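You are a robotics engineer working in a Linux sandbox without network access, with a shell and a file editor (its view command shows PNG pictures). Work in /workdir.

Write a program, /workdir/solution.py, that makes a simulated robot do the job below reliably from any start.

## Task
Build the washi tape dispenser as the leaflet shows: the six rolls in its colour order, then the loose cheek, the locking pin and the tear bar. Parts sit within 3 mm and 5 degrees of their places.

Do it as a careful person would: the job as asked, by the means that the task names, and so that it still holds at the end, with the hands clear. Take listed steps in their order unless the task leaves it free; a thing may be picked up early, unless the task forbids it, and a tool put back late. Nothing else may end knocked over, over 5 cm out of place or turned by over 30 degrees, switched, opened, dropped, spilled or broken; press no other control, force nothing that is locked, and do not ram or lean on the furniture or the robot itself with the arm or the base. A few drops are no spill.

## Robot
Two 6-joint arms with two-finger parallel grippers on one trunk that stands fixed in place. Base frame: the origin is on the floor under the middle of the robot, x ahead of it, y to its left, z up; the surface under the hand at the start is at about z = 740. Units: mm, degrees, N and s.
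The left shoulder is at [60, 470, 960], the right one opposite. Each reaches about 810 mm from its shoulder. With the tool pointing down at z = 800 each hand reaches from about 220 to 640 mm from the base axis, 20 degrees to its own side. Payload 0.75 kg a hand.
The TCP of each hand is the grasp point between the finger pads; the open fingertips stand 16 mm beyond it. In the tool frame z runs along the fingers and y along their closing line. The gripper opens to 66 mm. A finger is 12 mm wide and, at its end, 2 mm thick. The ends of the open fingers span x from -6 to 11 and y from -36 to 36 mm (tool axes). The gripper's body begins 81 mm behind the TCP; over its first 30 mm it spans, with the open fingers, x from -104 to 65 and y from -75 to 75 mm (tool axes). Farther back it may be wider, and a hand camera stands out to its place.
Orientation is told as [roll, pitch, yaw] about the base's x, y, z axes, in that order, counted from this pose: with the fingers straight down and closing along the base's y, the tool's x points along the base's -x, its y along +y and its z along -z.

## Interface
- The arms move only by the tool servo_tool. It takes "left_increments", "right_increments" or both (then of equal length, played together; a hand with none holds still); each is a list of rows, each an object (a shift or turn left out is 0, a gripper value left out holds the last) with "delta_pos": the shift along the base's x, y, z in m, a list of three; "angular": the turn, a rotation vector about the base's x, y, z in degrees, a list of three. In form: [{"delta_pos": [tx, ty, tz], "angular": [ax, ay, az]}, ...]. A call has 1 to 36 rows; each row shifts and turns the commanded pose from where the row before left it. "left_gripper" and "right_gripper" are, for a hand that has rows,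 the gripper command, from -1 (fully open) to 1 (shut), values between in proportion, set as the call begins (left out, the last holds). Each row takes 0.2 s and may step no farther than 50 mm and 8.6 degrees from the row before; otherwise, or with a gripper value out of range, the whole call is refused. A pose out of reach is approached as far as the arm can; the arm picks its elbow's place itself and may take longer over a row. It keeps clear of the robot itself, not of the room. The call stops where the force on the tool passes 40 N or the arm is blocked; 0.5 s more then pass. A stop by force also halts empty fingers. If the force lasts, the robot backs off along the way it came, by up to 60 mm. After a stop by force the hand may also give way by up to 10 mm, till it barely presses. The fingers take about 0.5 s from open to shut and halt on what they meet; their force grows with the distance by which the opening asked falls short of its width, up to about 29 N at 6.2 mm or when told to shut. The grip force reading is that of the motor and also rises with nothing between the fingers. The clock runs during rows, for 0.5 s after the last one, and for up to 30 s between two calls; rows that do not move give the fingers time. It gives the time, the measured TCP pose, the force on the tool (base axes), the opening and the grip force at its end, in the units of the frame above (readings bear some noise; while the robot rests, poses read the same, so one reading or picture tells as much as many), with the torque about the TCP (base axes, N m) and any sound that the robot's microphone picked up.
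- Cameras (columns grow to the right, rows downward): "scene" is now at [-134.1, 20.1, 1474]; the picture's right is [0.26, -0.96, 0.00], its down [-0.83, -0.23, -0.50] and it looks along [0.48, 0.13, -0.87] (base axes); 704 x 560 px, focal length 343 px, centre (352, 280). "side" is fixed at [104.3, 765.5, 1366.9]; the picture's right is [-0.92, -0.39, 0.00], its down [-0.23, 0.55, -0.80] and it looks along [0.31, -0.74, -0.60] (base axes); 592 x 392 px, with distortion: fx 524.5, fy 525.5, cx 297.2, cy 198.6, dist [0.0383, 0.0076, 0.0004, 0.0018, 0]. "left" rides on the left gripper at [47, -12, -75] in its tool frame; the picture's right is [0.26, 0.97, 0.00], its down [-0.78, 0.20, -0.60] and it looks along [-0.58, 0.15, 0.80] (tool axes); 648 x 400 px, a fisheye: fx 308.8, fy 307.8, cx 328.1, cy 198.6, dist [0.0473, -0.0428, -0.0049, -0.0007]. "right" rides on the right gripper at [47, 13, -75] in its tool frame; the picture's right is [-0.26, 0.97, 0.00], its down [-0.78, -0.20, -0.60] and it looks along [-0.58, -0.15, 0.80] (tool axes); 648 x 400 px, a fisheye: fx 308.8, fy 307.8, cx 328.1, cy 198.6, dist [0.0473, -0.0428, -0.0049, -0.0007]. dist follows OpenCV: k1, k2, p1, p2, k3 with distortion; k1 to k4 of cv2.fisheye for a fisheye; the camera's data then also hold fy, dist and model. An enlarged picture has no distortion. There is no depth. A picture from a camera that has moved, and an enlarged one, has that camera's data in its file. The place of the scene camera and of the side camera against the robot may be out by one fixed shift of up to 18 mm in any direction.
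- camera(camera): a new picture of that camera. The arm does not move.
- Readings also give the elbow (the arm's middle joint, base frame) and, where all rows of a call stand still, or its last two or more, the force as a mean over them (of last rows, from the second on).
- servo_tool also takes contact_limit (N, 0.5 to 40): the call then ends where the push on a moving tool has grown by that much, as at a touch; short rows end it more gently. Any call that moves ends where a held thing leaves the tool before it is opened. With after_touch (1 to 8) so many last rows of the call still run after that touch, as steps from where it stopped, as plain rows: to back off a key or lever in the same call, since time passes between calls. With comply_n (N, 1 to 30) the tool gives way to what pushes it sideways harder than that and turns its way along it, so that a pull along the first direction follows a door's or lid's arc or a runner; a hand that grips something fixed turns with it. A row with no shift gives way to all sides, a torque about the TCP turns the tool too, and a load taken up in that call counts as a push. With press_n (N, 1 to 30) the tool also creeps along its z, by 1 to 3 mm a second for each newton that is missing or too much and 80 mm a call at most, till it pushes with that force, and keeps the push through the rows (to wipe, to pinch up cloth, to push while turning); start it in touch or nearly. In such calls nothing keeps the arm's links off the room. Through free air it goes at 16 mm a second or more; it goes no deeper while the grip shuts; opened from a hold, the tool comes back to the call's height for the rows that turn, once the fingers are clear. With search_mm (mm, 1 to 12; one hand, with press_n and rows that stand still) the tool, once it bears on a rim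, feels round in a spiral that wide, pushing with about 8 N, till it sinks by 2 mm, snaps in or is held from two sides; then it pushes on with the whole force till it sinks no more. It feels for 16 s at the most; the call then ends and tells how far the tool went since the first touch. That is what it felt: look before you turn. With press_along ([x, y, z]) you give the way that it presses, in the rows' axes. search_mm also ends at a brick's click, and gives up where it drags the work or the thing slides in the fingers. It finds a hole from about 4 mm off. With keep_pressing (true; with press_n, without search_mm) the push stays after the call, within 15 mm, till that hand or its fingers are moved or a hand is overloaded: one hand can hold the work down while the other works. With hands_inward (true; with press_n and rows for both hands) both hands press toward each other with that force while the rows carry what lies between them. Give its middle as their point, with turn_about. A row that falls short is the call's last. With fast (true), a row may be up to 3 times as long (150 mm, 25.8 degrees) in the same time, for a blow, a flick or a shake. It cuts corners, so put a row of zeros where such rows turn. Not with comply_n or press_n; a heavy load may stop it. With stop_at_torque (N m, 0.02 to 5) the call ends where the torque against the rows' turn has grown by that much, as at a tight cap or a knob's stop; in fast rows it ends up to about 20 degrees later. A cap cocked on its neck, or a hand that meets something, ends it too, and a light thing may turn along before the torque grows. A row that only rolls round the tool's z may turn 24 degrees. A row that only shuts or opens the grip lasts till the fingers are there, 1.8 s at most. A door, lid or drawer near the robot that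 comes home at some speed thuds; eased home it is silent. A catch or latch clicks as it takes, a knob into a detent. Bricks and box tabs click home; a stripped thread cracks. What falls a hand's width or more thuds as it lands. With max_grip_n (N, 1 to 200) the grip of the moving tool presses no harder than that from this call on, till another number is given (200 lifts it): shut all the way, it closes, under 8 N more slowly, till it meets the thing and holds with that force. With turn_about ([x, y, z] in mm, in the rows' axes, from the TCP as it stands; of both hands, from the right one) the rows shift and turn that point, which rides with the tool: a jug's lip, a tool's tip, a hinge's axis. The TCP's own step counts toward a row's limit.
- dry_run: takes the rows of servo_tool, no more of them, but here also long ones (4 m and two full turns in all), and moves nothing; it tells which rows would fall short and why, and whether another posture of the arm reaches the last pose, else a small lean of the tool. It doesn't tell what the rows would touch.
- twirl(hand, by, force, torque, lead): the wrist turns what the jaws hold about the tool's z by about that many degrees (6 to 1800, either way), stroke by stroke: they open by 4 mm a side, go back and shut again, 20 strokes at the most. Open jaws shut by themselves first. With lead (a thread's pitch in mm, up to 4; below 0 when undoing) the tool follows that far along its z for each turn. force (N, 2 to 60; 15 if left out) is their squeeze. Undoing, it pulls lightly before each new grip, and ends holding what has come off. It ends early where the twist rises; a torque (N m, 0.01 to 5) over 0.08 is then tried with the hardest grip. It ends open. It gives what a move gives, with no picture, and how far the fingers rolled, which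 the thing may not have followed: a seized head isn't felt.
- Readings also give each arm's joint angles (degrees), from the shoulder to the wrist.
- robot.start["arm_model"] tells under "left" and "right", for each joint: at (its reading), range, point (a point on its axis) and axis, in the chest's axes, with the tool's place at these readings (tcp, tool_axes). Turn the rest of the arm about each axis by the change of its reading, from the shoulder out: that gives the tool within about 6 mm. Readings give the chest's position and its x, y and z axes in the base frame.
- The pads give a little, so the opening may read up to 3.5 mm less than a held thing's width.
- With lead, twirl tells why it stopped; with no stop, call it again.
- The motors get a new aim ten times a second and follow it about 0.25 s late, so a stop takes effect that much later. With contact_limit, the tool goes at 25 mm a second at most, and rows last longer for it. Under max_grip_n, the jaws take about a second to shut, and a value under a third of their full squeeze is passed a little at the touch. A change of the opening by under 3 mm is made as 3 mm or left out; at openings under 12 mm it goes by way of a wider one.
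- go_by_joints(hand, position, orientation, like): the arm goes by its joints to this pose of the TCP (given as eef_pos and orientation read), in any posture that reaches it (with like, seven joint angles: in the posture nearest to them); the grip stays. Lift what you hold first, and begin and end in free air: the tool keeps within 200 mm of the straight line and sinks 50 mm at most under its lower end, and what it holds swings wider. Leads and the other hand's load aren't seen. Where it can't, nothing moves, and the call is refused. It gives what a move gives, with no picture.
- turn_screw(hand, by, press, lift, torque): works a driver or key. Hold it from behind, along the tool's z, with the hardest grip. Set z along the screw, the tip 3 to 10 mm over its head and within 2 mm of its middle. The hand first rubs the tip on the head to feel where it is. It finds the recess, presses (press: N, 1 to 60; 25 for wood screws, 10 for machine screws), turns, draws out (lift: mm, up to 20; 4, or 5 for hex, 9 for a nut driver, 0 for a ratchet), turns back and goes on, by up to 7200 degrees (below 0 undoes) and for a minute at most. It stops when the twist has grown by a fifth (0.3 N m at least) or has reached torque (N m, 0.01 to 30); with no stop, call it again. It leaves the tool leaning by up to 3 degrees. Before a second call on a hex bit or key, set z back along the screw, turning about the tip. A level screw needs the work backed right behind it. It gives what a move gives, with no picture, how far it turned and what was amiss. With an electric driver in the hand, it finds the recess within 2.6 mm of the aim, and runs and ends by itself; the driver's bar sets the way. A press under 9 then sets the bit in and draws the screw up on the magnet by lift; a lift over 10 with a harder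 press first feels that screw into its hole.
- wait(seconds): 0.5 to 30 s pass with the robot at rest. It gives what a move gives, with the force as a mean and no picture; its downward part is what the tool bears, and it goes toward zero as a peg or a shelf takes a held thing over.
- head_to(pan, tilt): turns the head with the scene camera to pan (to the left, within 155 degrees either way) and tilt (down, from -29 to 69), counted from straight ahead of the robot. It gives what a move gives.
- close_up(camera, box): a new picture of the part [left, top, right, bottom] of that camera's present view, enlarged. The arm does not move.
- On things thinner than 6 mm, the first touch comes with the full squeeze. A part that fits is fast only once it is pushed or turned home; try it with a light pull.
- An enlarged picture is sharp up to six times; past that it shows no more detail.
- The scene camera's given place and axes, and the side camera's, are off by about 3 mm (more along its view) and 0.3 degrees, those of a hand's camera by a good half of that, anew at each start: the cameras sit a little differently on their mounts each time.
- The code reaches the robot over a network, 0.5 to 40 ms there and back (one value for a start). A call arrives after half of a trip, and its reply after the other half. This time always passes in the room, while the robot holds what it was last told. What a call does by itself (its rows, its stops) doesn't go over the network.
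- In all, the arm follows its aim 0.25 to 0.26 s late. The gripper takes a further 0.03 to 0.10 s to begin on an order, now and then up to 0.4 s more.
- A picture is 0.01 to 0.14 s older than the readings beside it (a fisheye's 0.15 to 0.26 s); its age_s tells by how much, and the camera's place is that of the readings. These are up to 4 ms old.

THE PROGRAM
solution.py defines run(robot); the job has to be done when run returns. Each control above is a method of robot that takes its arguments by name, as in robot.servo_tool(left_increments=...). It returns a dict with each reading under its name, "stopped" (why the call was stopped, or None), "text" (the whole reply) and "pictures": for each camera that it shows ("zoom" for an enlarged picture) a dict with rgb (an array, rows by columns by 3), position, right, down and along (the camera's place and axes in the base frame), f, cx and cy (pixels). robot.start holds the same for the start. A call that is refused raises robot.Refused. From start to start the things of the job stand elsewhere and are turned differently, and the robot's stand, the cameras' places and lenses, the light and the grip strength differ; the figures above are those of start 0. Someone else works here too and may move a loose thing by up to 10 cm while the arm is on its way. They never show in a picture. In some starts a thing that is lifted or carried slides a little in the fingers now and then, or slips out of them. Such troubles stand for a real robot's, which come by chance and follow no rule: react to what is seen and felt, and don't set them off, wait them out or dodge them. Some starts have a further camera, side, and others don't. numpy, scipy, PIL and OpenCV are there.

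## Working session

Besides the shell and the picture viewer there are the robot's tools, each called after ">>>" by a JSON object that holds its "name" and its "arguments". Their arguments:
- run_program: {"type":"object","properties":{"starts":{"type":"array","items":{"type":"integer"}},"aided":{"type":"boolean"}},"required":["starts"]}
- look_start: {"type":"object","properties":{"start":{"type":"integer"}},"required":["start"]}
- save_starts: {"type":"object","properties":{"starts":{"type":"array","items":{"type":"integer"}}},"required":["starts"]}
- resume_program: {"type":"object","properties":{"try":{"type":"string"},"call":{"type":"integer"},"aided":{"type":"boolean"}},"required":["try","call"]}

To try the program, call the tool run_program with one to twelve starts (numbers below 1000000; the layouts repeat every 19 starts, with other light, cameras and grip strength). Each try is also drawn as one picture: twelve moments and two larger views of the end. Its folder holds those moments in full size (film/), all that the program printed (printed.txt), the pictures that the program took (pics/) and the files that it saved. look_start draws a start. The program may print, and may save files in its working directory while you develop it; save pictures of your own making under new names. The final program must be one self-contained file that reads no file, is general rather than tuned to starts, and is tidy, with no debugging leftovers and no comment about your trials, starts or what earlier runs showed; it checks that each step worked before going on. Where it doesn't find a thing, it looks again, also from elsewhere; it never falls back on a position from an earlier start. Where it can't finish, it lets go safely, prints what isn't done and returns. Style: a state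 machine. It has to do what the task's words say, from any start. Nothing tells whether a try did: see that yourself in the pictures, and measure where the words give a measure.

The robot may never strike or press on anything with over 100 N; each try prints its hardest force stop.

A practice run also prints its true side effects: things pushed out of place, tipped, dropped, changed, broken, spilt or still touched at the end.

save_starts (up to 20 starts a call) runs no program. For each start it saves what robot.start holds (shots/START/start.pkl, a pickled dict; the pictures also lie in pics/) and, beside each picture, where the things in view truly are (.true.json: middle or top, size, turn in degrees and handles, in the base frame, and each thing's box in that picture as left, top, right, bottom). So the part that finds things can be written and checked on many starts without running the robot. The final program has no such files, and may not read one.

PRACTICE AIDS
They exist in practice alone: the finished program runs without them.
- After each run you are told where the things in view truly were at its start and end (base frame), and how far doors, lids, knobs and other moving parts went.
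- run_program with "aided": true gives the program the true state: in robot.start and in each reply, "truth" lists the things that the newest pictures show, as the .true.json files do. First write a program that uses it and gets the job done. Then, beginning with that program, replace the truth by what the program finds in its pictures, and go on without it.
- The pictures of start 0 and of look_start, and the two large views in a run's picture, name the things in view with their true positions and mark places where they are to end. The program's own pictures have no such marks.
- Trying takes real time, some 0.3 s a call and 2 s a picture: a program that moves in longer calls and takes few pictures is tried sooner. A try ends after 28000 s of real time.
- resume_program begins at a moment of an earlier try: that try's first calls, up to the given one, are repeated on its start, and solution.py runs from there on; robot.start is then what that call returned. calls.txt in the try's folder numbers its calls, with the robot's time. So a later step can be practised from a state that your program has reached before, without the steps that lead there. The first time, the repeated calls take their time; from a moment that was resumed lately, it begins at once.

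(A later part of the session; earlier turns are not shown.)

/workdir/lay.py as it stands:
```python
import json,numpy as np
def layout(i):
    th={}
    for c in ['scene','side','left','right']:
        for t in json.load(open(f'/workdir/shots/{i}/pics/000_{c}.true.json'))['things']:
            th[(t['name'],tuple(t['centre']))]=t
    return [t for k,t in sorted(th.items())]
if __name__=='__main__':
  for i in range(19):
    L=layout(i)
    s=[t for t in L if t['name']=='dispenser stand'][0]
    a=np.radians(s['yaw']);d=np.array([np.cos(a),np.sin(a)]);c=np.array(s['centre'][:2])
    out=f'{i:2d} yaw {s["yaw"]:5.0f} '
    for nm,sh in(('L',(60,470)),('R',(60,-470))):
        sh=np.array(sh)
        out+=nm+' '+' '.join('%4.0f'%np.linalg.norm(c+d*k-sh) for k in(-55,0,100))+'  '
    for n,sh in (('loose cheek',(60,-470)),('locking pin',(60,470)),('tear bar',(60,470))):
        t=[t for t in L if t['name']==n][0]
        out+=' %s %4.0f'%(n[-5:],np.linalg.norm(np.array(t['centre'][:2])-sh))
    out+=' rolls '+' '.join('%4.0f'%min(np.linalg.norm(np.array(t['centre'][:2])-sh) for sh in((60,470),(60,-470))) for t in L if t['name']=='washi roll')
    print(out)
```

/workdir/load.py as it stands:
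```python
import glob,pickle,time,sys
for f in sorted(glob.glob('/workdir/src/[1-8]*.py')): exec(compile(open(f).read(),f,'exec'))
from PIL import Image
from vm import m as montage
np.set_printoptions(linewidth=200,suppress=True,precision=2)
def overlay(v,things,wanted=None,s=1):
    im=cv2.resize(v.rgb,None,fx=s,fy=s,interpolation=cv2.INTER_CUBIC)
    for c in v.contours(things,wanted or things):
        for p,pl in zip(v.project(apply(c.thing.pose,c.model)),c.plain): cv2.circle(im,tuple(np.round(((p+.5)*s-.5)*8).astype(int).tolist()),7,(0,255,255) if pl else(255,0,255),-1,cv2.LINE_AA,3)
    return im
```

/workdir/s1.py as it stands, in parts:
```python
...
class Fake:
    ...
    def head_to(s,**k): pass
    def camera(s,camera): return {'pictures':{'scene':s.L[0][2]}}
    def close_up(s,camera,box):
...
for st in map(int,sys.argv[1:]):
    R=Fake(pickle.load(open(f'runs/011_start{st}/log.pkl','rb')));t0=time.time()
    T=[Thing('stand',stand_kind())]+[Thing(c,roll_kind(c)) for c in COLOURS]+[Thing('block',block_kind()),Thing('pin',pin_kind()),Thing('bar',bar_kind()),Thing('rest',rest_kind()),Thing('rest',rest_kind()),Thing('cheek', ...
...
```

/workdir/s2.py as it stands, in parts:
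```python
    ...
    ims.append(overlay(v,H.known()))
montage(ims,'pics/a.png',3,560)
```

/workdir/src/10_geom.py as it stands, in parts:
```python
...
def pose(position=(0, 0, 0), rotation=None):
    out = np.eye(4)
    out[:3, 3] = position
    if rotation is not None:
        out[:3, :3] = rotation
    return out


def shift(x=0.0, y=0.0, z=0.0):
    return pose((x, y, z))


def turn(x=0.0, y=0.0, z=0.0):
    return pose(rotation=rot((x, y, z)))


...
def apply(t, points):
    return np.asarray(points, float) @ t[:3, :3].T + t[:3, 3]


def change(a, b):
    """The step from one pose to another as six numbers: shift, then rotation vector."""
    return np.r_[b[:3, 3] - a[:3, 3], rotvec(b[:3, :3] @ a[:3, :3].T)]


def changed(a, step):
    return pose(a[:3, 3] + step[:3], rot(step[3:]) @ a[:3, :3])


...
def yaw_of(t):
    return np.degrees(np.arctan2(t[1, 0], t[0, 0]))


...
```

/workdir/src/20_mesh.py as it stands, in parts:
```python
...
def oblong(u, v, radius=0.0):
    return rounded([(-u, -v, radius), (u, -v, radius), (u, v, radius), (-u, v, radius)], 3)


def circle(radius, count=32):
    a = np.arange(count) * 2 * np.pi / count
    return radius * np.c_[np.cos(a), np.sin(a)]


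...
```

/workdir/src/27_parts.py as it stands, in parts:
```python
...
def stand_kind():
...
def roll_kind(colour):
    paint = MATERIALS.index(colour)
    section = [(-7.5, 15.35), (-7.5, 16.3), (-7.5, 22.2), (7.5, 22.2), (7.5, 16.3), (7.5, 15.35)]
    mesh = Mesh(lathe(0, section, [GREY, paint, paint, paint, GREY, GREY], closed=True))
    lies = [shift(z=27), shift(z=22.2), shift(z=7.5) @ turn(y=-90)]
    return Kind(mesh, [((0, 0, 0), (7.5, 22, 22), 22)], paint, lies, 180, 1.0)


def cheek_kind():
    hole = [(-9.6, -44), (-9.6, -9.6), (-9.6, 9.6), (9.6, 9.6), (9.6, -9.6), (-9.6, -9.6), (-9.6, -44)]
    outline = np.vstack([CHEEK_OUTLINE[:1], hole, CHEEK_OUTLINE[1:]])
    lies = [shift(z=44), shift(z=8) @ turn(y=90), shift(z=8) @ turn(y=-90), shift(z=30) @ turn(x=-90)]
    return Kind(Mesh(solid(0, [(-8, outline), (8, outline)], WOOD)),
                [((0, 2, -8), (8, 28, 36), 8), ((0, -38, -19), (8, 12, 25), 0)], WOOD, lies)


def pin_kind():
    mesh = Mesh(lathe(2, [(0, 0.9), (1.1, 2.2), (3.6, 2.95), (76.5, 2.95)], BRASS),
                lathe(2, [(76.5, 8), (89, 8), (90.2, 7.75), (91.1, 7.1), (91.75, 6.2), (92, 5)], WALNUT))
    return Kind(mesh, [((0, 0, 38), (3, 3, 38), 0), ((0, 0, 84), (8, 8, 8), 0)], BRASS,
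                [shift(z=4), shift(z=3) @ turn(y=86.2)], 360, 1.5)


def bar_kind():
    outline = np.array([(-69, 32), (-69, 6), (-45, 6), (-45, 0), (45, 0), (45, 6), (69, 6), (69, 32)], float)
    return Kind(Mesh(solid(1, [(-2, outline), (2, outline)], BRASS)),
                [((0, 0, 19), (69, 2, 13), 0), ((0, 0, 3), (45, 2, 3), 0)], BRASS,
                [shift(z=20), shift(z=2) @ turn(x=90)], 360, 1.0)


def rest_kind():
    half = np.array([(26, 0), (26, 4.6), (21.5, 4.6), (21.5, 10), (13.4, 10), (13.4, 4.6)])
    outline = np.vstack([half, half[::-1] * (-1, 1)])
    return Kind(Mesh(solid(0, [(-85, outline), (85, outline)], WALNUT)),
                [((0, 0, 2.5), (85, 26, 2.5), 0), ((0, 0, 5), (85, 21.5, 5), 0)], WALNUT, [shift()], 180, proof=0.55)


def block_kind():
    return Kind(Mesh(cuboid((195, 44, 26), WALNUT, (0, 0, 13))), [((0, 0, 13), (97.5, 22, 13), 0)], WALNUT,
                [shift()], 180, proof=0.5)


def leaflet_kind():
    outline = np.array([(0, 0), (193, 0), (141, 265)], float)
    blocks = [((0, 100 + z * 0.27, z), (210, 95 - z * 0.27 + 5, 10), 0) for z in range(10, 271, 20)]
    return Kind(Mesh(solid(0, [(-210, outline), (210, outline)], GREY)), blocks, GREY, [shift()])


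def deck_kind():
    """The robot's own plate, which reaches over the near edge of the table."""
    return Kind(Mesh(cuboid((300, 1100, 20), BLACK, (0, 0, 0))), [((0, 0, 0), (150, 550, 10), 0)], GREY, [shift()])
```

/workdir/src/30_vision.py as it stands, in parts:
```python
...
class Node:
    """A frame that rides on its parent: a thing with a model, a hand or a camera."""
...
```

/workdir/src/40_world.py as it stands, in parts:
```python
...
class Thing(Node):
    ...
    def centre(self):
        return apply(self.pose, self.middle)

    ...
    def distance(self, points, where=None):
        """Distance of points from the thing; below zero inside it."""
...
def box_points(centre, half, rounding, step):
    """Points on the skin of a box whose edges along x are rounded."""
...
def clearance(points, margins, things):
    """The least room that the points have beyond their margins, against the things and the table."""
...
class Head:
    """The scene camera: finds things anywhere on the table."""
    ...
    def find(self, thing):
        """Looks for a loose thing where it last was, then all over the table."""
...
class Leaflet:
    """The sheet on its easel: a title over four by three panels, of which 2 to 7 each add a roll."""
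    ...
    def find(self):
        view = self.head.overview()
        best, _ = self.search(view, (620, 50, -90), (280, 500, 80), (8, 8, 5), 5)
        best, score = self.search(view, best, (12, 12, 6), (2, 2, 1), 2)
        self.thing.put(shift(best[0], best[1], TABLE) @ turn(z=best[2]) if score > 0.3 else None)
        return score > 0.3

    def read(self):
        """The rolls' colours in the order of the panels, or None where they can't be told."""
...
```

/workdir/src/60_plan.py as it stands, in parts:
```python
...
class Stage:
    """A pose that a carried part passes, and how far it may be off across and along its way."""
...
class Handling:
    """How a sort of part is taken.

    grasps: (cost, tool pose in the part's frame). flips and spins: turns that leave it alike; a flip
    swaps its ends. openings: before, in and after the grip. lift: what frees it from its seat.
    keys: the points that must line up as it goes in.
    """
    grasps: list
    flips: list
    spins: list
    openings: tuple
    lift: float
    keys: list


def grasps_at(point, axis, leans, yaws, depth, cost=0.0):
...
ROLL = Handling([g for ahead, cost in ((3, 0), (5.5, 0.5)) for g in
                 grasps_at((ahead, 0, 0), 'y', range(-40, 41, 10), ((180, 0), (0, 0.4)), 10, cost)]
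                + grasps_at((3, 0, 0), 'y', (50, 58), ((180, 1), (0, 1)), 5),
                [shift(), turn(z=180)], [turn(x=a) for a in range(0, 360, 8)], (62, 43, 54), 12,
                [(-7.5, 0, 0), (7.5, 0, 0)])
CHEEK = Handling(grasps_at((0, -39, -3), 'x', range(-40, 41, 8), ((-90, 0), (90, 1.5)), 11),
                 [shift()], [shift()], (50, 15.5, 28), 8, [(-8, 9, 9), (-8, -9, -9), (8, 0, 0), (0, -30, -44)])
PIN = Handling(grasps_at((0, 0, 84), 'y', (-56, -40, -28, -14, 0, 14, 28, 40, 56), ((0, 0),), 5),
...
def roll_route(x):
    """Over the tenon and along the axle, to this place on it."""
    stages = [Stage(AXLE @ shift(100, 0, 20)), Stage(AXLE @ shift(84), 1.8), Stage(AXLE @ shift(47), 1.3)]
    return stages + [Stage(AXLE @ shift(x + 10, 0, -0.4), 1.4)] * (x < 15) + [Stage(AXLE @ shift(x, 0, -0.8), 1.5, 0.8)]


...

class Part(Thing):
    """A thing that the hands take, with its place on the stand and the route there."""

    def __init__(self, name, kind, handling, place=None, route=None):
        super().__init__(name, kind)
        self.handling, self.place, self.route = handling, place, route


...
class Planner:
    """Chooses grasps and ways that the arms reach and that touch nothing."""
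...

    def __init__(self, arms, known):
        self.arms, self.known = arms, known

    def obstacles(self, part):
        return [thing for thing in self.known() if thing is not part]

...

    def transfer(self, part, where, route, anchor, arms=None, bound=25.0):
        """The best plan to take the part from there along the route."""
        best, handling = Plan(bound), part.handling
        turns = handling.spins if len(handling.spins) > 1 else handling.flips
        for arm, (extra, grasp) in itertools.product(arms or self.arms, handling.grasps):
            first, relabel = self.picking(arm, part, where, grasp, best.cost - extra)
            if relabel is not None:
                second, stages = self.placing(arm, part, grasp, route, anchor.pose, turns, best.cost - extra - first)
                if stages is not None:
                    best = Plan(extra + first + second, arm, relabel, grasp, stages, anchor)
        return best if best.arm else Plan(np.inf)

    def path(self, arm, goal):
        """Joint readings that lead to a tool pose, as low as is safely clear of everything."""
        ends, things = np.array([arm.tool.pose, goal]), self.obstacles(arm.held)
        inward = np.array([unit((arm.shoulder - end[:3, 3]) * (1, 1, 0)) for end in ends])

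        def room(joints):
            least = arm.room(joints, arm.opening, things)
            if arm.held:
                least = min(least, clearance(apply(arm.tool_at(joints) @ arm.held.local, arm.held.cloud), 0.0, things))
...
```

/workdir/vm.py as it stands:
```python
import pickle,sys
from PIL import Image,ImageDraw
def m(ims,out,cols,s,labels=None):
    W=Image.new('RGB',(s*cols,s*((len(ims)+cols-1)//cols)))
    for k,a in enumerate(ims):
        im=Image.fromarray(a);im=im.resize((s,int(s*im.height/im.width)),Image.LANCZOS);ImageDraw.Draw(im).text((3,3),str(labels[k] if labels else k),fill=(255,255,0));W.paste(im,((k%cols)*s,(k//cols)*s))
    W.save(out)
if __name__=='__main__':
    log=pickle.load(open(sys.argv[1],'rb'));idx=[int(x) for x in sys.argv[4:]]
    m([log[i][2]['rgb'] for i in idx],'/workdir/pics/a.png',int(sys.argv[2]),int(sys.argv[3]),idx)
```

```bash
cd /workdir && cat > world.py <<'E'
from load import *
from lay import layout
import os
class FR:
    def __init__(s,st): s.start=pickle.load(open(f'/workdir/shots/{st}/start.pkl','rb'))
ORDER=['blue','yellow','red','green','purple','orange']
def world(st):
    L=layout(st);get=lambda n:[t for t in L if t['name']==n]
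    T={}
    def add(o,t,z,dy=0):
        w=shift(*t['centre'][:2],z)@turn(z=t['yaw']+dy);o.put(w);o.put(pose(np.r_[(np.array(t['centre'])-o.centre)[:2],0])@w);T[o.name]=o;return o
    add(Part('stand',stand_kind(),STAND),get('dispenser stand')[0],740)
    add(Thing('leaflet',leaflet_kind()),get('leaflet')[0],740)
    add(Part('cheek',cheek_kind(),CHEEK,CHEEK_PLACE,CHEEK_ROUTE),get('loose cheek')[0],784)
    add(Part('pin',pin_kind(),PIN,PIN_PLACE,PIN_ROUTE),get('locking pin')[0],744)
    b=add(Part('bar',bar_kind(),BAR,BAR_PLACE,BAR_ROUTE),get('tear bar')[0],760)
    k=Thing('block',block_kind());k.put(b.pose@shift(22.5,0,-20));T['block']=k
    R=sorted(get('washi roll'),key=lambda t:-t['centre'][1])
    for c,t in zip(['red','purple','yellow','orange','blue','green'],R):
        i=ORDER.index(c);o=add(Part(c,roll_kind(c),ROLL,ROLL_PLACES[i],roll_route(ROLL_PLACES[i][0,3])),t,767)
        if c in('purple','blue'): k=Thing('rest'+c,rest_kind());k.put(o.pose@shift(z=-27));T[k.name]=k
    k=Thing('deck',deck_kind());k.put(shift(30,0,820));T['deck']=k
    return T
E
cat > p1.py <<'E'
from world import *
for st in range(19):
  for mv in (0,1):
    T=world(st);r=FR(st);arms=[Arm(r,'left'),Arm(r,'right')];P=Planner(arms,lambda:list(T.values()));S=T['stand'];t0=time.time()
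    if mv: S.local[:2,3]=(min(350,S.local[0,3]),10)
    out=f'{st:2d} {S.local[0,3]:4.0f} {S.local[1,3]:4.0f} {yaw_of(S.pose):5.0f} clr {clearance(apply(S.pose,S.cloud)+(0,0,0),np.where(S.cloud[:,2]<99,0,0),[t for t in T.values() if t is not S]) if 0 else min(t.distance(apply(S.pose,S.cloud)).min() for t in T.values() if t is not S):4.0f} |'
    for n in ORDER+['cheek','pin','bar']:
        p=T[n];pl=P.transfer(p,p.pose,p.route,S)
        out+=' %s%4.1f'%(pl.arm.name[0] if pl.arm else ' ',pl.cost)
        if n=='blue':
            a=P.transfer(p,p.pose,roll_route(10),S);b=P.transfer(p,S.pose@AXLE@shift(10,0,-1.7),[Stage(AXLE@shift(10))]+p.route[-2:],S);out+=' (%4.1f+%4.1f)'%(a.cost,b.cost)
        p.put(S.pose@p.place,S)
    print(out,'%.0fs'%(time.time()-t0),flush=True)
E
python3 p1.py
```

```text
Traceback (most recent call last):
  File "/workdir/p1.py", line 4, in <module>
    T=world(st);r=FR(st);arms=[Arm(r,'left'),Arm(r,'right')];P=Planner(arms,lambda:list(T.values()));S=T['stand'];t0=time.time()
  File "/workdir/world.py", line 20, in world
    i=ORDER.index(c);o=add(Part(c,roll_kind(c),ROLL,ROLL_PLACES[i],roll_route(ROLL_PLACES[i][0,3])),t,767)
                                                                   ~~~~~~~~~~^^^^^^^^^^^^^^^^^^^^^
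  File "/workdir/src/60_plan.py", line 53, in roll_route
    return stages + [Stage(AXLE @ shift(x + 10, 0, -0.4), 1.4)] * (x < 15) + [Stage(AXLE @ shift(x, 0, -0.8), 1.5, 0.8)]
                    ~~~~~~~~~~~~~~~~~~~~~~~~~~~~~~~~~~~~~~~~~~~~^~~~~~~~~~
TypeError: can't multiply sequence by non-int of type 'numpy.bool'
```

```bash
cd /workdir && python3 - <<'E'
p='src/60_plan.py';s=open(p).read()
s=s.replace("""    return stages + [Stage(AXLE @ shift(x + 10, 0, -0.4), 1.4)] * (x < 15) + [Stage(AXLE @ shift(x, 0, -0.8), 1.5, 0.8)]
""","""    if x < 15:
        stages.append(Stage(AXLE @ shift(x + 10, 0, -0.4), 1.4))
    return stages + [Stage(AXLE @ shift(x, 0, -0.8), 1.5, 0.8)]
""")
open(p,'w').write(s)
E
python3 p1.py
```

```text
 0  383  -12   162 clr   73 | r 1.1 ( 0.0+ 1.1) l 0.7 l 0.6 r 0.6 l 0.6 r 0.6 r 0.1 l 0.1 l 0.1 2s
 0  350   10   162 clr   84 | r 1.1 ( 0.0+ 1.1) l 0.6 l 0.6 r 0.6 l 0.6 r 0.6 r 0.1 l 0.1 l 0.0 2s
 1  354  107   -93 clr   36 | l 1.9 ( 0.9+ 1.1) l 0.7 l 1.0 r 2.1 l 0.7 r 0.9 r 0.6 l 0.0 l 0.0 4s
 1  350   10   -93 clr   -4 | r 1.6 ( 0.5+ 1.1)   inf   inf r 1.0   inf r 0.6 r 0.0 l 0.5 l 0.0 5s
 2  496   44   -81 clr   47 | r 5.3 ( 1.3+ 4.3)   inf   inf r 1.8   inf r 1.4 r 3.8 l 2.7 l 0.2 3s
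 2  350   10   -81 clr    0 | r 1.1 ( 0.0+ 1.1)   inf l 3.7 r 0.6 l 3.7 r 0.6 r 3.8 l 0.8 l 0.0 4s
 3  387  -21   -48 clr   63 | r 1.2 ( 0.1+ 1.1) r 1.1   inf r 0.7 r 4.3 r 1.1 r 1.5 l 1.8 l 0.2 4s
 3  350   10   -48 clr   16 | r 1.2 ( 0.1+ 1.1) r 5.4   inf r 0.7   inf r 1.1 r 1.5 l 0.8 l 0.0 4sTraceback (most recent call last):
  File "/workdir/p1.py", line 4, in <module>
    T=world(st);r=FR(st);arms=[Arm(r,'left'),Arm(r,'right')];P=Planner(arms,lambda:list(T.values()));S=T['stand'];t0=time.time()
  File "/workdir/world.py", line 13, in world
    add(Thing('leaflet',leaflet_kind()),get('leaflet')[0],740)
                                        ~~~~~~~~~~~~~~^^^
IndexError: list index out of range
```

```bash
cd /workdir && cat > s3.py <<'E'
import sys,json
sys.argv=sys.argv[:1]
exec(open('s1.py').read().split('ims=[]')[0])
out={}
for st in range(19):
    if [t for t in layout(st) if t['name']=='leaflet']: continue
    try: R=Fake(pickle.load(open(f'runs/011_start{st}/log.pkl','rb')))
    except Exception: R=Fake([('full','scene',pickle.load(open(f'shots/{st}/start.pkl','rb'))['pictures']['scene'])])
    lf=Thing('leaflet',leaflet_kind());H=Head(R,[lf]);H.aim(0,52);ok=Leaflet(H,lf).find();print(st,ok)
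    if ok: out[st]=dict(centre=lf.centre.tolist(),yaw=yaw_of(lf.pose))
json.dump(out,open('leaflets.json','w'))
E
python3 s3.py; sed -i "s/get('leaflet')\[0\],740/(get('leaflet') or [json.load(open('\/workdir\/leaflets.json')).get(str(st),dict(centre=[900,0,873],yaw=-90))])[0],740/; s/^import os/import os,json/" world.py
sed -i 's/Stage(AXLE @ shift(100, 0, 20)), Stage(AXLE @ shift(84), 1.8)/Stage(AXLE @ shift(88, 0, 42)), Stage(AXLE @ shift(84), 1.8)/' src/60_plan.py
sed -i 's/for mv in (0,1)/for mv in (0,)/' p1.py; python3 p1.py
```

```text
4 True
5 False
8 True
9 True
13 True
14 True
15 True
 0  383  -12   162 clr   73 | r 1.1 ( 0.0+ 1.1) l 0.7 l 0.6 r 0.6 l 0.6 r 0.6 r 0.1 l 0.1 l 0.1 2s
 1  354  107   -93 clr   36 | l 1.9 ( 0.9+ 1.1) l 0.7 l 0.8 r 2.1 l 0.7 l 0.7 r 0.6 l 0.0 l 0.0 3s
 2  496   44   -81 clr   47 | r 5.4 ( 1.3+ 4.3)   inf   inf r 1.8   inf r 1.4 r 3.8 l 2.7 l 0.2 3s
 3  387  -21   -48 clr   63 | r 1.2 ( 0.1+ 1.1) r 1.1   inf r 0.7 r 4.3 r 1.1 r 1.5 l 1.8 l 0.2 4s
 4  393  107    69 clr   87 |   inf ( inf+ 1.1) l 0.6 l 0.6   inf l 0.6 l 5.2   inf l 0.4 l 0.0 2s
 5  469   38   -15 clr   47 |   inf ( 2.1+ 3.4) l 7.5 l 7.6 r 4.8 l 7.5 r 4.1 r 3.1 l 1.7 l 0.8 2s
 6  396   57   -44 clr   79 | r 1.5 ( 0.3+ 1.7) l 3.7 l 3.7 r 1.0 l 3.7 r 1.0 r 1.6 l 0.4 l 0.0 3s
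 7  451   55    94 clr   38 |   inf ( 9.0+ 1.1) l 0.6 l 0.6   inf l 0.6   inf   inf l 0.4 l 0.6 2s
 8  470   52    10 clr   38 |   inf ( inf+ 1.4) l 2.4 l 2.5   inf l 2.5   inf   inf l 1.7 l 1.4 2s
 9  417   10   -66 clr  -10 |   inf ( inf+ inf)   inf   inf   inf   inf   inf   inf   inf   inf 7s
10  466   13    94 clr   67 |   inf ( 2.9+ 1.3) l 1.0 l 0.8 r 7.4 l 0.6 r 7.4   inf l 0.2 l 2.0 2s
11  498   59   -76 clr   61 | r 6.4 ( 1.7+ 5.3) r 4.6   inf r 3.1 r 9.3 r 1.8 r 1.3 l 2.1 l 0.2 4s
12  425   -1    94 clr   46 | r 7.8 ( 1.2+ 1.2) l 0.8 l 0.8 r 3.4 l 0.7 r 3.4   inf l 0.0 l 1.0 3s
13  475    6   145 clr   70 | r 1.4 ( 0.3+ 1.7) l 1.5 l 1.2 r 1.0 l 0.7 r 1.0   inf l 0.4 l 0.9 2s
14  513   42   -19 clr   63 |   inf ( 5.4+ 7.2)   inf   inf r 8.6 r 7.7 r 7.6   inf l 3.6 l 0.9 3s
15  471   49  -144 clr   38 | r 7.1 ( 1.1+ 1.2) l 0.7 l 0.7 r 2.0 l 0.8 r 1.2   inf l 0.4 l 0.0 2s
16  528  -29    63 clr   48 |   inf ( inf+ 3.1) l 2.0 l 1.8   inf l 1.8   inf   inf l 1.8   inf 2s
17  378   54    82 clr   58 | l 2.4 ( 2.0+ 1.1) l 0.7 l 1.2   inf l 0.7 l 2.5   inf l 0.0 l 0.0 4s
18  410   -4   109 clr  108 | r 2.9 ( 0.5+ 1.2) l 0.9 l 0.6 r 1.5 l 0.6 r 1.5   inf l 0.0 l 0.6 2s
```

```bash
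cd /workdir && python3 - <<'E'
p='src/60_plan.py';s=open(p).read()
s=s.replace("""    def path(self, arm, goal):""","""    def handy_spot(self, stand, on_table):
        \"\"\"Where to draw the stand, unturned, so that both arms reach the end of its axle with ease.\"\"\"
        things = self.obstacles(stand)
        outline = np.vstack([stand.cloud[::3], apply(AXLE @ shift(88), box_points((0, 0, -5), (10, 40, 36), 0, 15))])
        corners = np.insert(oblong(100, 62), 2, 0, axis=1)

        def room(where):
            return min(thing.distance(apply(where, outline)).min() for thing in things)

        def reach(where):
            far = [np.linalg.norm(apply(where, point)[:2] - arm.shoulder[:2])
                   for arm in self.arms for point in ((88, 7, 0), (30, -32, 0))]
            return max(far) + 0.2 * np.mean(far) + 0.12 * gap(stand.pose, where)[0]

        start = min(room(stand.pose) - 2, 14)
        best = reach(stand.pose) + max(45 - room(stand.pose), 0) - 25, None
        spots = [pose((x, y, TABLE), stand.pose[:3, :3]) for x in range(300, 541, 15) for y in range(-120, 121, 15)]
        for where in sorted(spots, key=reach):
            if reach(where) > best[0]:
                break
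            way = [changed(stand.pose, change(stand.pose, where) * share) for share in np.linspace(0.1, 1, 10)]
            cost = reach(where) + max(45 - room(where), 0)
            if cost < best[0] and on_table(apply(where, corners)).all() and all(room(step) > start for step in way):
                best = cost, where
        return best[1]

    def path(self, arm, goal):""")
open(p,'w').write(s)
p='p1.py';s=open(p).read()
s=s.replace("    if mv: S.local[:2,3]=(min(350,S.local[0,3]),10)\n","""    if st in(5,9): T['leaflet'].put(shift(640,0,740)@turn(z=-90))
    w=P.handy_spot(S,lambda p:p[:,0]>270);d=''
    if w is not None:
        pl=P.transfer(S,S.pose,[Stage(S.pose),Stage(w)],Node('world',shift()));d=(gap(S.pose,w)[0].round(),pl.arm and pl.arm.name,round(pl.cost,1),round(time.time()-t0));S.put(w)
""").replace("print(out,","print(out,*d,")
open(p,'w').write(s)
E
python3 p1.py
```

```text
 0  383  -12   162 clr   73 | r 1.1 ( 0.0+ 1.1) l 0.7 l 0.6 r 0.6 l 0.6 r 0.6 r 0.1 l 0.1 l 0.1 2s
 1  354  107   -93 clr   36 | l 1.9 ( 0.9+ 1.1) l 0.7 l 0.8 r 2.1 l 0.7 l 0.7 r 0.6 l 0.0 l 0.0 4s
 2  496   44   -81 clr   47 | r 5.4 ( 1.3+ 4.3)   inf   inf r 1.8   inf r 1.4 r 3.8 l 2.7 l 0.2 4s
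 3  387  -21   -48 clr   63 | r 1.2 ( 0.1+ 1.1) r 1.1   inf r 0.7 r 4.3 r 1.1 r 1.5 l 1.8 l 0.2 4s
 4  375    0    69 clr   37 |   inf ( 1.8+ 1.1) l 0.6 l 0.6   inf l 0.6   inf   inf l 0.4 l 0.9 109.0 left 0.0 0 3s
 5  390   15   -15 clr   81 | r 1.9 ( 0.5+ 1.4) l 2.5 l 2.5 r 1.4 l 2.5 r 1.4 r 0.9 l 1.0 l 0.4 82.0 left 0.2 0 3s
 6  396   57   -44 clr   79 | r 1.5 ( 0.3+ 1.7) l 3.7 l 3.7 r 1.0 l 3.7 r 1.0 r 1.6 l 0.4 l 0.0 3s
 7  345   30    94 clr   41 |   inf ( 1.1+ 1.1) l 0.6 l 0.6 r 3.4 l 0.6 r 3.4   inf l 0.4 l 0.0 109.0 left 0.2 1 3s
 8  390  -15    10 clr   93 | r 7.1 ( 0.6+ 1.3) l 1.3 l 1.3 r 2.3 l 1.3 r 2.3 r 2.7 l 0.9 l 3.3 104.0 left 0.2 0 3s
 9  375   75   -66 clr   52 | r 1.7 ( 0.5+ 1.2) l 1.9 l 1.9 r 1.0 l 1.9 r 0.8 r 0.1 l 0.4 l 0.0 77.0 left 0.4 0 3s
10  345  -30    94 clr   46 | r 2.7 ( 0.2+ 1.1) l 0.6 l 0.6 r 1.3 l 0.6 r 1.3 r 3.7 l 0.0 l 0.4 128.0 left 0.7 0 2s
11  435   75   -76 clr   48 | r 4.1 ( 0.9+ 1.4) l 2.6 l 2.6 r 2.4 l 2.6 r 1.3 r 0.6 l 0.7 l 0.0 65.0 left 0.2 1 5s
12  345  -30    94 clr   44 | r 2.7 ( 0.2+ 1.1) l 0.7 l 0.7 r 1.3 l 0.7 r 1.3   inf l 0.0 l 0.4 85.0 left 0.2 0 2s
13  390  -45   145 clr   48 | r 1.1 ( 0.0+ 1.1) l 1.2 l 1.1 r 0.6 l 0.6 r 0.6 r 0.1 l 0.4 l 0.7 99.0 right 0.5 0 2s
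14  513   42   -19 clr   63 |   inf ( 5.4+ 7.2)   inf   inf r 8.6 r 7.7 r 7.6   inf l 3.6 l 0.9 4s
15  390   15  -144 clr   76 | r 1.2 ( 0.1+ 1.2) l 0.7 l 0.7 r 0.6 l 0.8 r 0.6 r 1.2 l 0.4 l 0.0 88.0 left 0.5 0 2s
16  375  -45    63 clr   61 |   inf ( 1.3+ 1.2) l 0.8 l 0.7 r 2.9 l 0.7 r 2.9   inf l 0.4   inf 154.0 right 1.1 0 3s
17  360  -45    82 clr   41 |   inf ( inf+ 1.1) l 0.8 l 1.5 r 2.2 l 0.7 l 1.6   inf l 0.0 l 1.3 101.0 left 0.2 0 5s
18  375  -45   109 clr   66 | r 1.4 ( 0.1+ 1.1) l 1.1 l 0.9 r 0.8 l 0.6 r 0.8 r 1.8 l 0.0 l 0.9 54.0 right 0.2 0 2s
```

```bash
cd /workdir && python3 - <<'E'
p='src/60_plan.py';s=open(p).read()
s=s.replace("""    def __init__(self, arms, known):
        self.arms, self.known = arms, known
""","""    def __init__(self, arms, known, on_table):
        self.arms, self.known, self.on_table = arms, known, on_table
        self.table = Node('table', shift())
""")
s=s.replace("def handy_spot(self, stand, on_table)","def handy_spot(self, stand)").replace("and on_table(apply","and self.on_table(apply")
s=s.replace("def transfer(self, part, where, route, anchor, arms=None, bound=25.0)","def transfer(self, part, where, route, anchor, bound=20.0)").replace("product(arms or self.arms,","product(self.arms,")
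s=s.replace("""    def handy_spot(""","""    def free_spots(self, part):
        \"\"\"Bare places on the table to set a part down: some that both arms reach, some near each arm.\"\"\"
        spots = np.array([(x, y, TABLE + 15) for x in range(260, 601, 20) for y in range(-360, 361, 20)], float)
        room = np.min([thing.distance(spots) for thing in self.obstacles(part)], axis=0) - part.radius
        ring = np.insert(circle(part.radius + 35, 8), 2, -15, axis=1)
        bare = (room > 12) & self.on_table(spots[:, None] + ring).all(1)
        spots, crowding = spots[bare], 2 * np.maximum(50 - room[bare], 0)
        far = np.array([np.linalg.norm(spots[:, :2] - arm.shoulder[:2], axis=1) for arm in self.arms])
        out = []
        for score in (far.max(0), far.max(0), *(np.abs(far - 450) + 0.3 * far[::-1])):
            taken = [np.linalg.norm(spots - spot, axis=1) < 50 for spot in out]
            if len(spots):
                out.append(spots[np.argmin(score + crowding + 1000 * np.any(taken, axis=0))])
        return [shift(x, y, TABLE) for x, y, _ in out]

    def halts(self, part, stand):
        \"\"\"Where the part can be left for a new grasp: (cost, route there, anchor, pose there, route on).\"\"\"
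        if part.handling is ROLL and part.parent is None:
            x = min(part.place[0, 3] + 28, 29)
            there = AXLE @ shift(x, 0, -1.7)
            yield 2.0, roll_route(x), stand, stand.pose @ there, route_from(there, part.route)
        if part.handling.stands and part.parent is None:
            for spot, yaw in itertools.product(self.free_spots(part), range(0, int(part.kind.period), 30)):
                there = spot @ turn(z=yaw) @ part.handling.stands
                yield 4.0, [Stage(shift(z=z) @ there, 9, 9) for z in (30, -2)], self.table, there, part.route

    def plan(self, part, stand):
        \"\"\"The best next move for a part: to its place, or to a halt from where that goes better.\"\"\"
        route = part.route if part.parent is None else route_from(part.local, part.route)
        best = self.transfer(part, part.pose, route, stand)
        for extra, there, anchor, where, onward in self.halts(part, stand):
            bound = min(best.cost, 25.0) - extra
            if bound < 1:
                break
            second = self.transfer(part, where, onward, stand, bound)
            if second.arm:
                first = self.transfer(part, part.pose, there, anchor, bound - second.cost)
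                if first.arm:
                    best = replace(first, cost=extra + first.cost + second.cost)
        return best

    def handy_spot(""")
s=s.replace("""class Part(Thing):""","""def route_from(where, route):
    \"\"\"What is left of a route for a part that is some way in already.\"\"\"
    left = [stage for stage in route[1:-1] if gap(stage.where, route[-1].where)[0] < gap(where, route[-1].where)[0] - 4]
    return [Stage(pose(where[:3, 3]))] + left + route[-1:]


class Part(Thing):""")
s=s.replace("""line up as it goes in.
""","""line up as it goes in. stands: how it stands on the table, if it can.
""").replace("""    keys: list
""","""    keys: list
    stands: np.ndarray = None
""").replace("[(-7.5, 0, 0), (7.5, 0, 0)])","[(-7.5, 0, 0), (7.5, 0, 0)], shift(z=22.2))").replace("(0, -30, -44)])","(0, -30, -44)],\n                 shift(z=44))")
s=s.replace("if part.handling.stands and","if part.handling.stands is not None and")
open(p,'w').write(s)
E
cat > p1.py <<'E'
from world import *
ims=[]
for st in (map(int,sys.argv[1:]) if sys.argv[1:] else range(19)):
    T=world(st);r=FR(st);arms=[Arm(r,'left'),Arm(r,'right')];P=Planner(arms,lambda:list(T.values()),lambda p:p[...,0]>250);S=T['stand'];t0=time.time()
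    if st in(5,9): T['leaflet'].put(shift(640,0,740)@turn(z=-90))
    w=P.handy_spot(S);d=''
    im=np.full((450,400,3),255,np.uint8)
    def draw(t,c):
        for p in apply(t.pose,t.cloud): cv2.circle(im,(int(225-p[1]/2.2),int(450-p[0]/2.2)),1,c,-1)
    for t in T.values(): draw(t,(0,0,0))
    if w is not None:
        pl=P.transfer(S,S.pose,[Stage(S.pose),Stage(w)],P.table);d=(gap(S.pose,w)[0].round(),pl.arm and pl.arm.name,round(pl.cost,1));S.put(w);draw(S,(0,0,255))
    out=f'{st:2d} {S.local[0,3]:4.0f} {S.local[1,3]:4.0f} {yaw_of(S.pose):5.0f} |'
    for n in ORDER+['cheek','pin','bar']:
        p=T[n];out+=' '
        for leg in range(3):
            pl=P.plan(p,S)
            if not pl.arm: out+='INF';break
            out+=pl.arm.name[0]+('T' if pl.anchor is P.table else '')+'%.1f'%pl.cost
            e=pl.anchor.pose@pl.route[-1].where
            if gap(e,S.pose@p.place)[0]<1.5: break
            if pl.anchor is S: p.put(S.pose@AXLE@shift(pl.route[-1].where[0,3],0,-1.7),S)
            else: p.put(shift(z=2)@e);draw(p,(255,0,0))
        p.put(S.pose@p.place,S)
    print(out,*d,'%.0fs'%(time.time()-t0),flush=True);ims.append(im)
montage([cv2.copyMakeBorder(i[:400],0,0,0,0,0) for i in ims],'pics/a.png',5,330)
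E
python3 p1.py
```

```text
 0  383  -12   162 | r1.1 l0.7 l0.6 r0.6 l0.6 r0.6 r0.1 l0.1r0.0r0.0 l0.1 2s
 1  330   90   -93 | l1.9 l0.7 l0.8 r1.1 l0.7 r0.6 r0.0 l0.0l0.0l0.0 l0.0 29.0 left 0.0 3s
 2  496   44   -81 | r5.4 l6.0l1.5 lT6.6r2.6 r1.8 lT5.8r1.8 r1.4 r3.8 l2.7r1.7r1.7 l0.2 26s
 3  387  -21   -48 | r1.2 r1.1 lT5.8r0.6 r0.7 r4.3 r1.1 r1.5 l1.8r0.4r0.4 l0.2 15s
 4  345    0    69 | r4.4l1.1 l0.6 l0.6 r3.9l0.6 l0.6 r5.5l0.6 rT12.9lT4.7l0.0 l0.4l0.0l0.0 l0.3 117.0 left 0.0 12s
 5  375   15   -15 | r1.7 l2.1 l2.1 r1.1 l2.1 r1.1 r0.9 l0.5l0.4l0.4 l0.4 97.0 left 0.2 2s
 6  396   57   -44 | r1.5 l3.7 l3.7 r1.0 l3.7 r1.0 r1.6 l0.4l0.4l0.4 l0.0 4s
 7  330   30    94 | r4.1l1.2 l0.6 l0.6 r3.2 l0.6 r3.1 rT5.3l0.6 l0.4l0.0l0.0 l0.0 124.0 left 0.2 6s
 8  360  -15    10 | r2.8 l1.1 l1.1 r1.6 l1.1 r1.6 r0.8 l0.4l0.4l0.4 l1.9 129.0 left 0.2 2s
 9  360   75   -66 | r1.4 l1.8 l1.8 r1.0 l1.8 r0.7 r0.0 l0.4l0.4l0.4 l0.0 86.0 left 0.4 3s
10  330  -45    94 | r1.8 l0.7 l0.6 r1.0 l0.6 r1.0 r0.9 l0.0l0.0l0.0 l0.6 148.0 left 0.7 2s
11  435   75   -76 | l4.0l1.1 l2.6 l2.6 r2.4 l2.6 r1.3 r0.6 l0.7l0.4l0.4 l0.0 65.0 left 0.2 5s
12  330  -30    94 | r2.4 l0.7 l0.7 r1.3 l0.7 r1.3 rT5.8l1.2 l0.0l0.0l0.0 l0.2 99.0 left 0.2 6s
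13  375  -45   145 | r1.1 l1.2 l0.9 r0.6 l0.6 r0.6 r0.0 l0.4r0.0r0.0 l0.4 112.0 right 0.5 2s
14  513   42   -19 | r12.1l3.7 r9.6l2.3 r10.7l3.1 r8.6 r7.7 r7.6 INF l3.6l2.5l2.5 l0.9 57s
15  375   15  -144 | r1.2 l0.7 l0.7 r0.6 l0.8 r0.6 r1.0 l0.4r0.0r0.0 l0.0 102.0 left 0.5 2s
16  360  -45    63 | r3.9r1.1 l0.7 l0.7 r2.3 l0.6 r2.3 rT7.7l0.3 l0.2l0.4l0.4 l3.4 169.0 right 1.1 6s
17  360  -45    82 | rT9.4r3.2 l0.8 l1.5 r2.2 l0.7 l1.6 rT6.9l0.1 l0.0l0.3l0.3 l1.3 101.0 left 0.2 43s
18  345  -45   109 | r1.3 l1.0 l0.6 r0.7 l0.6 r0.7 r1.5 l0.0l0.0l0.0 l0.6 77.0 left 0.2 2s
```

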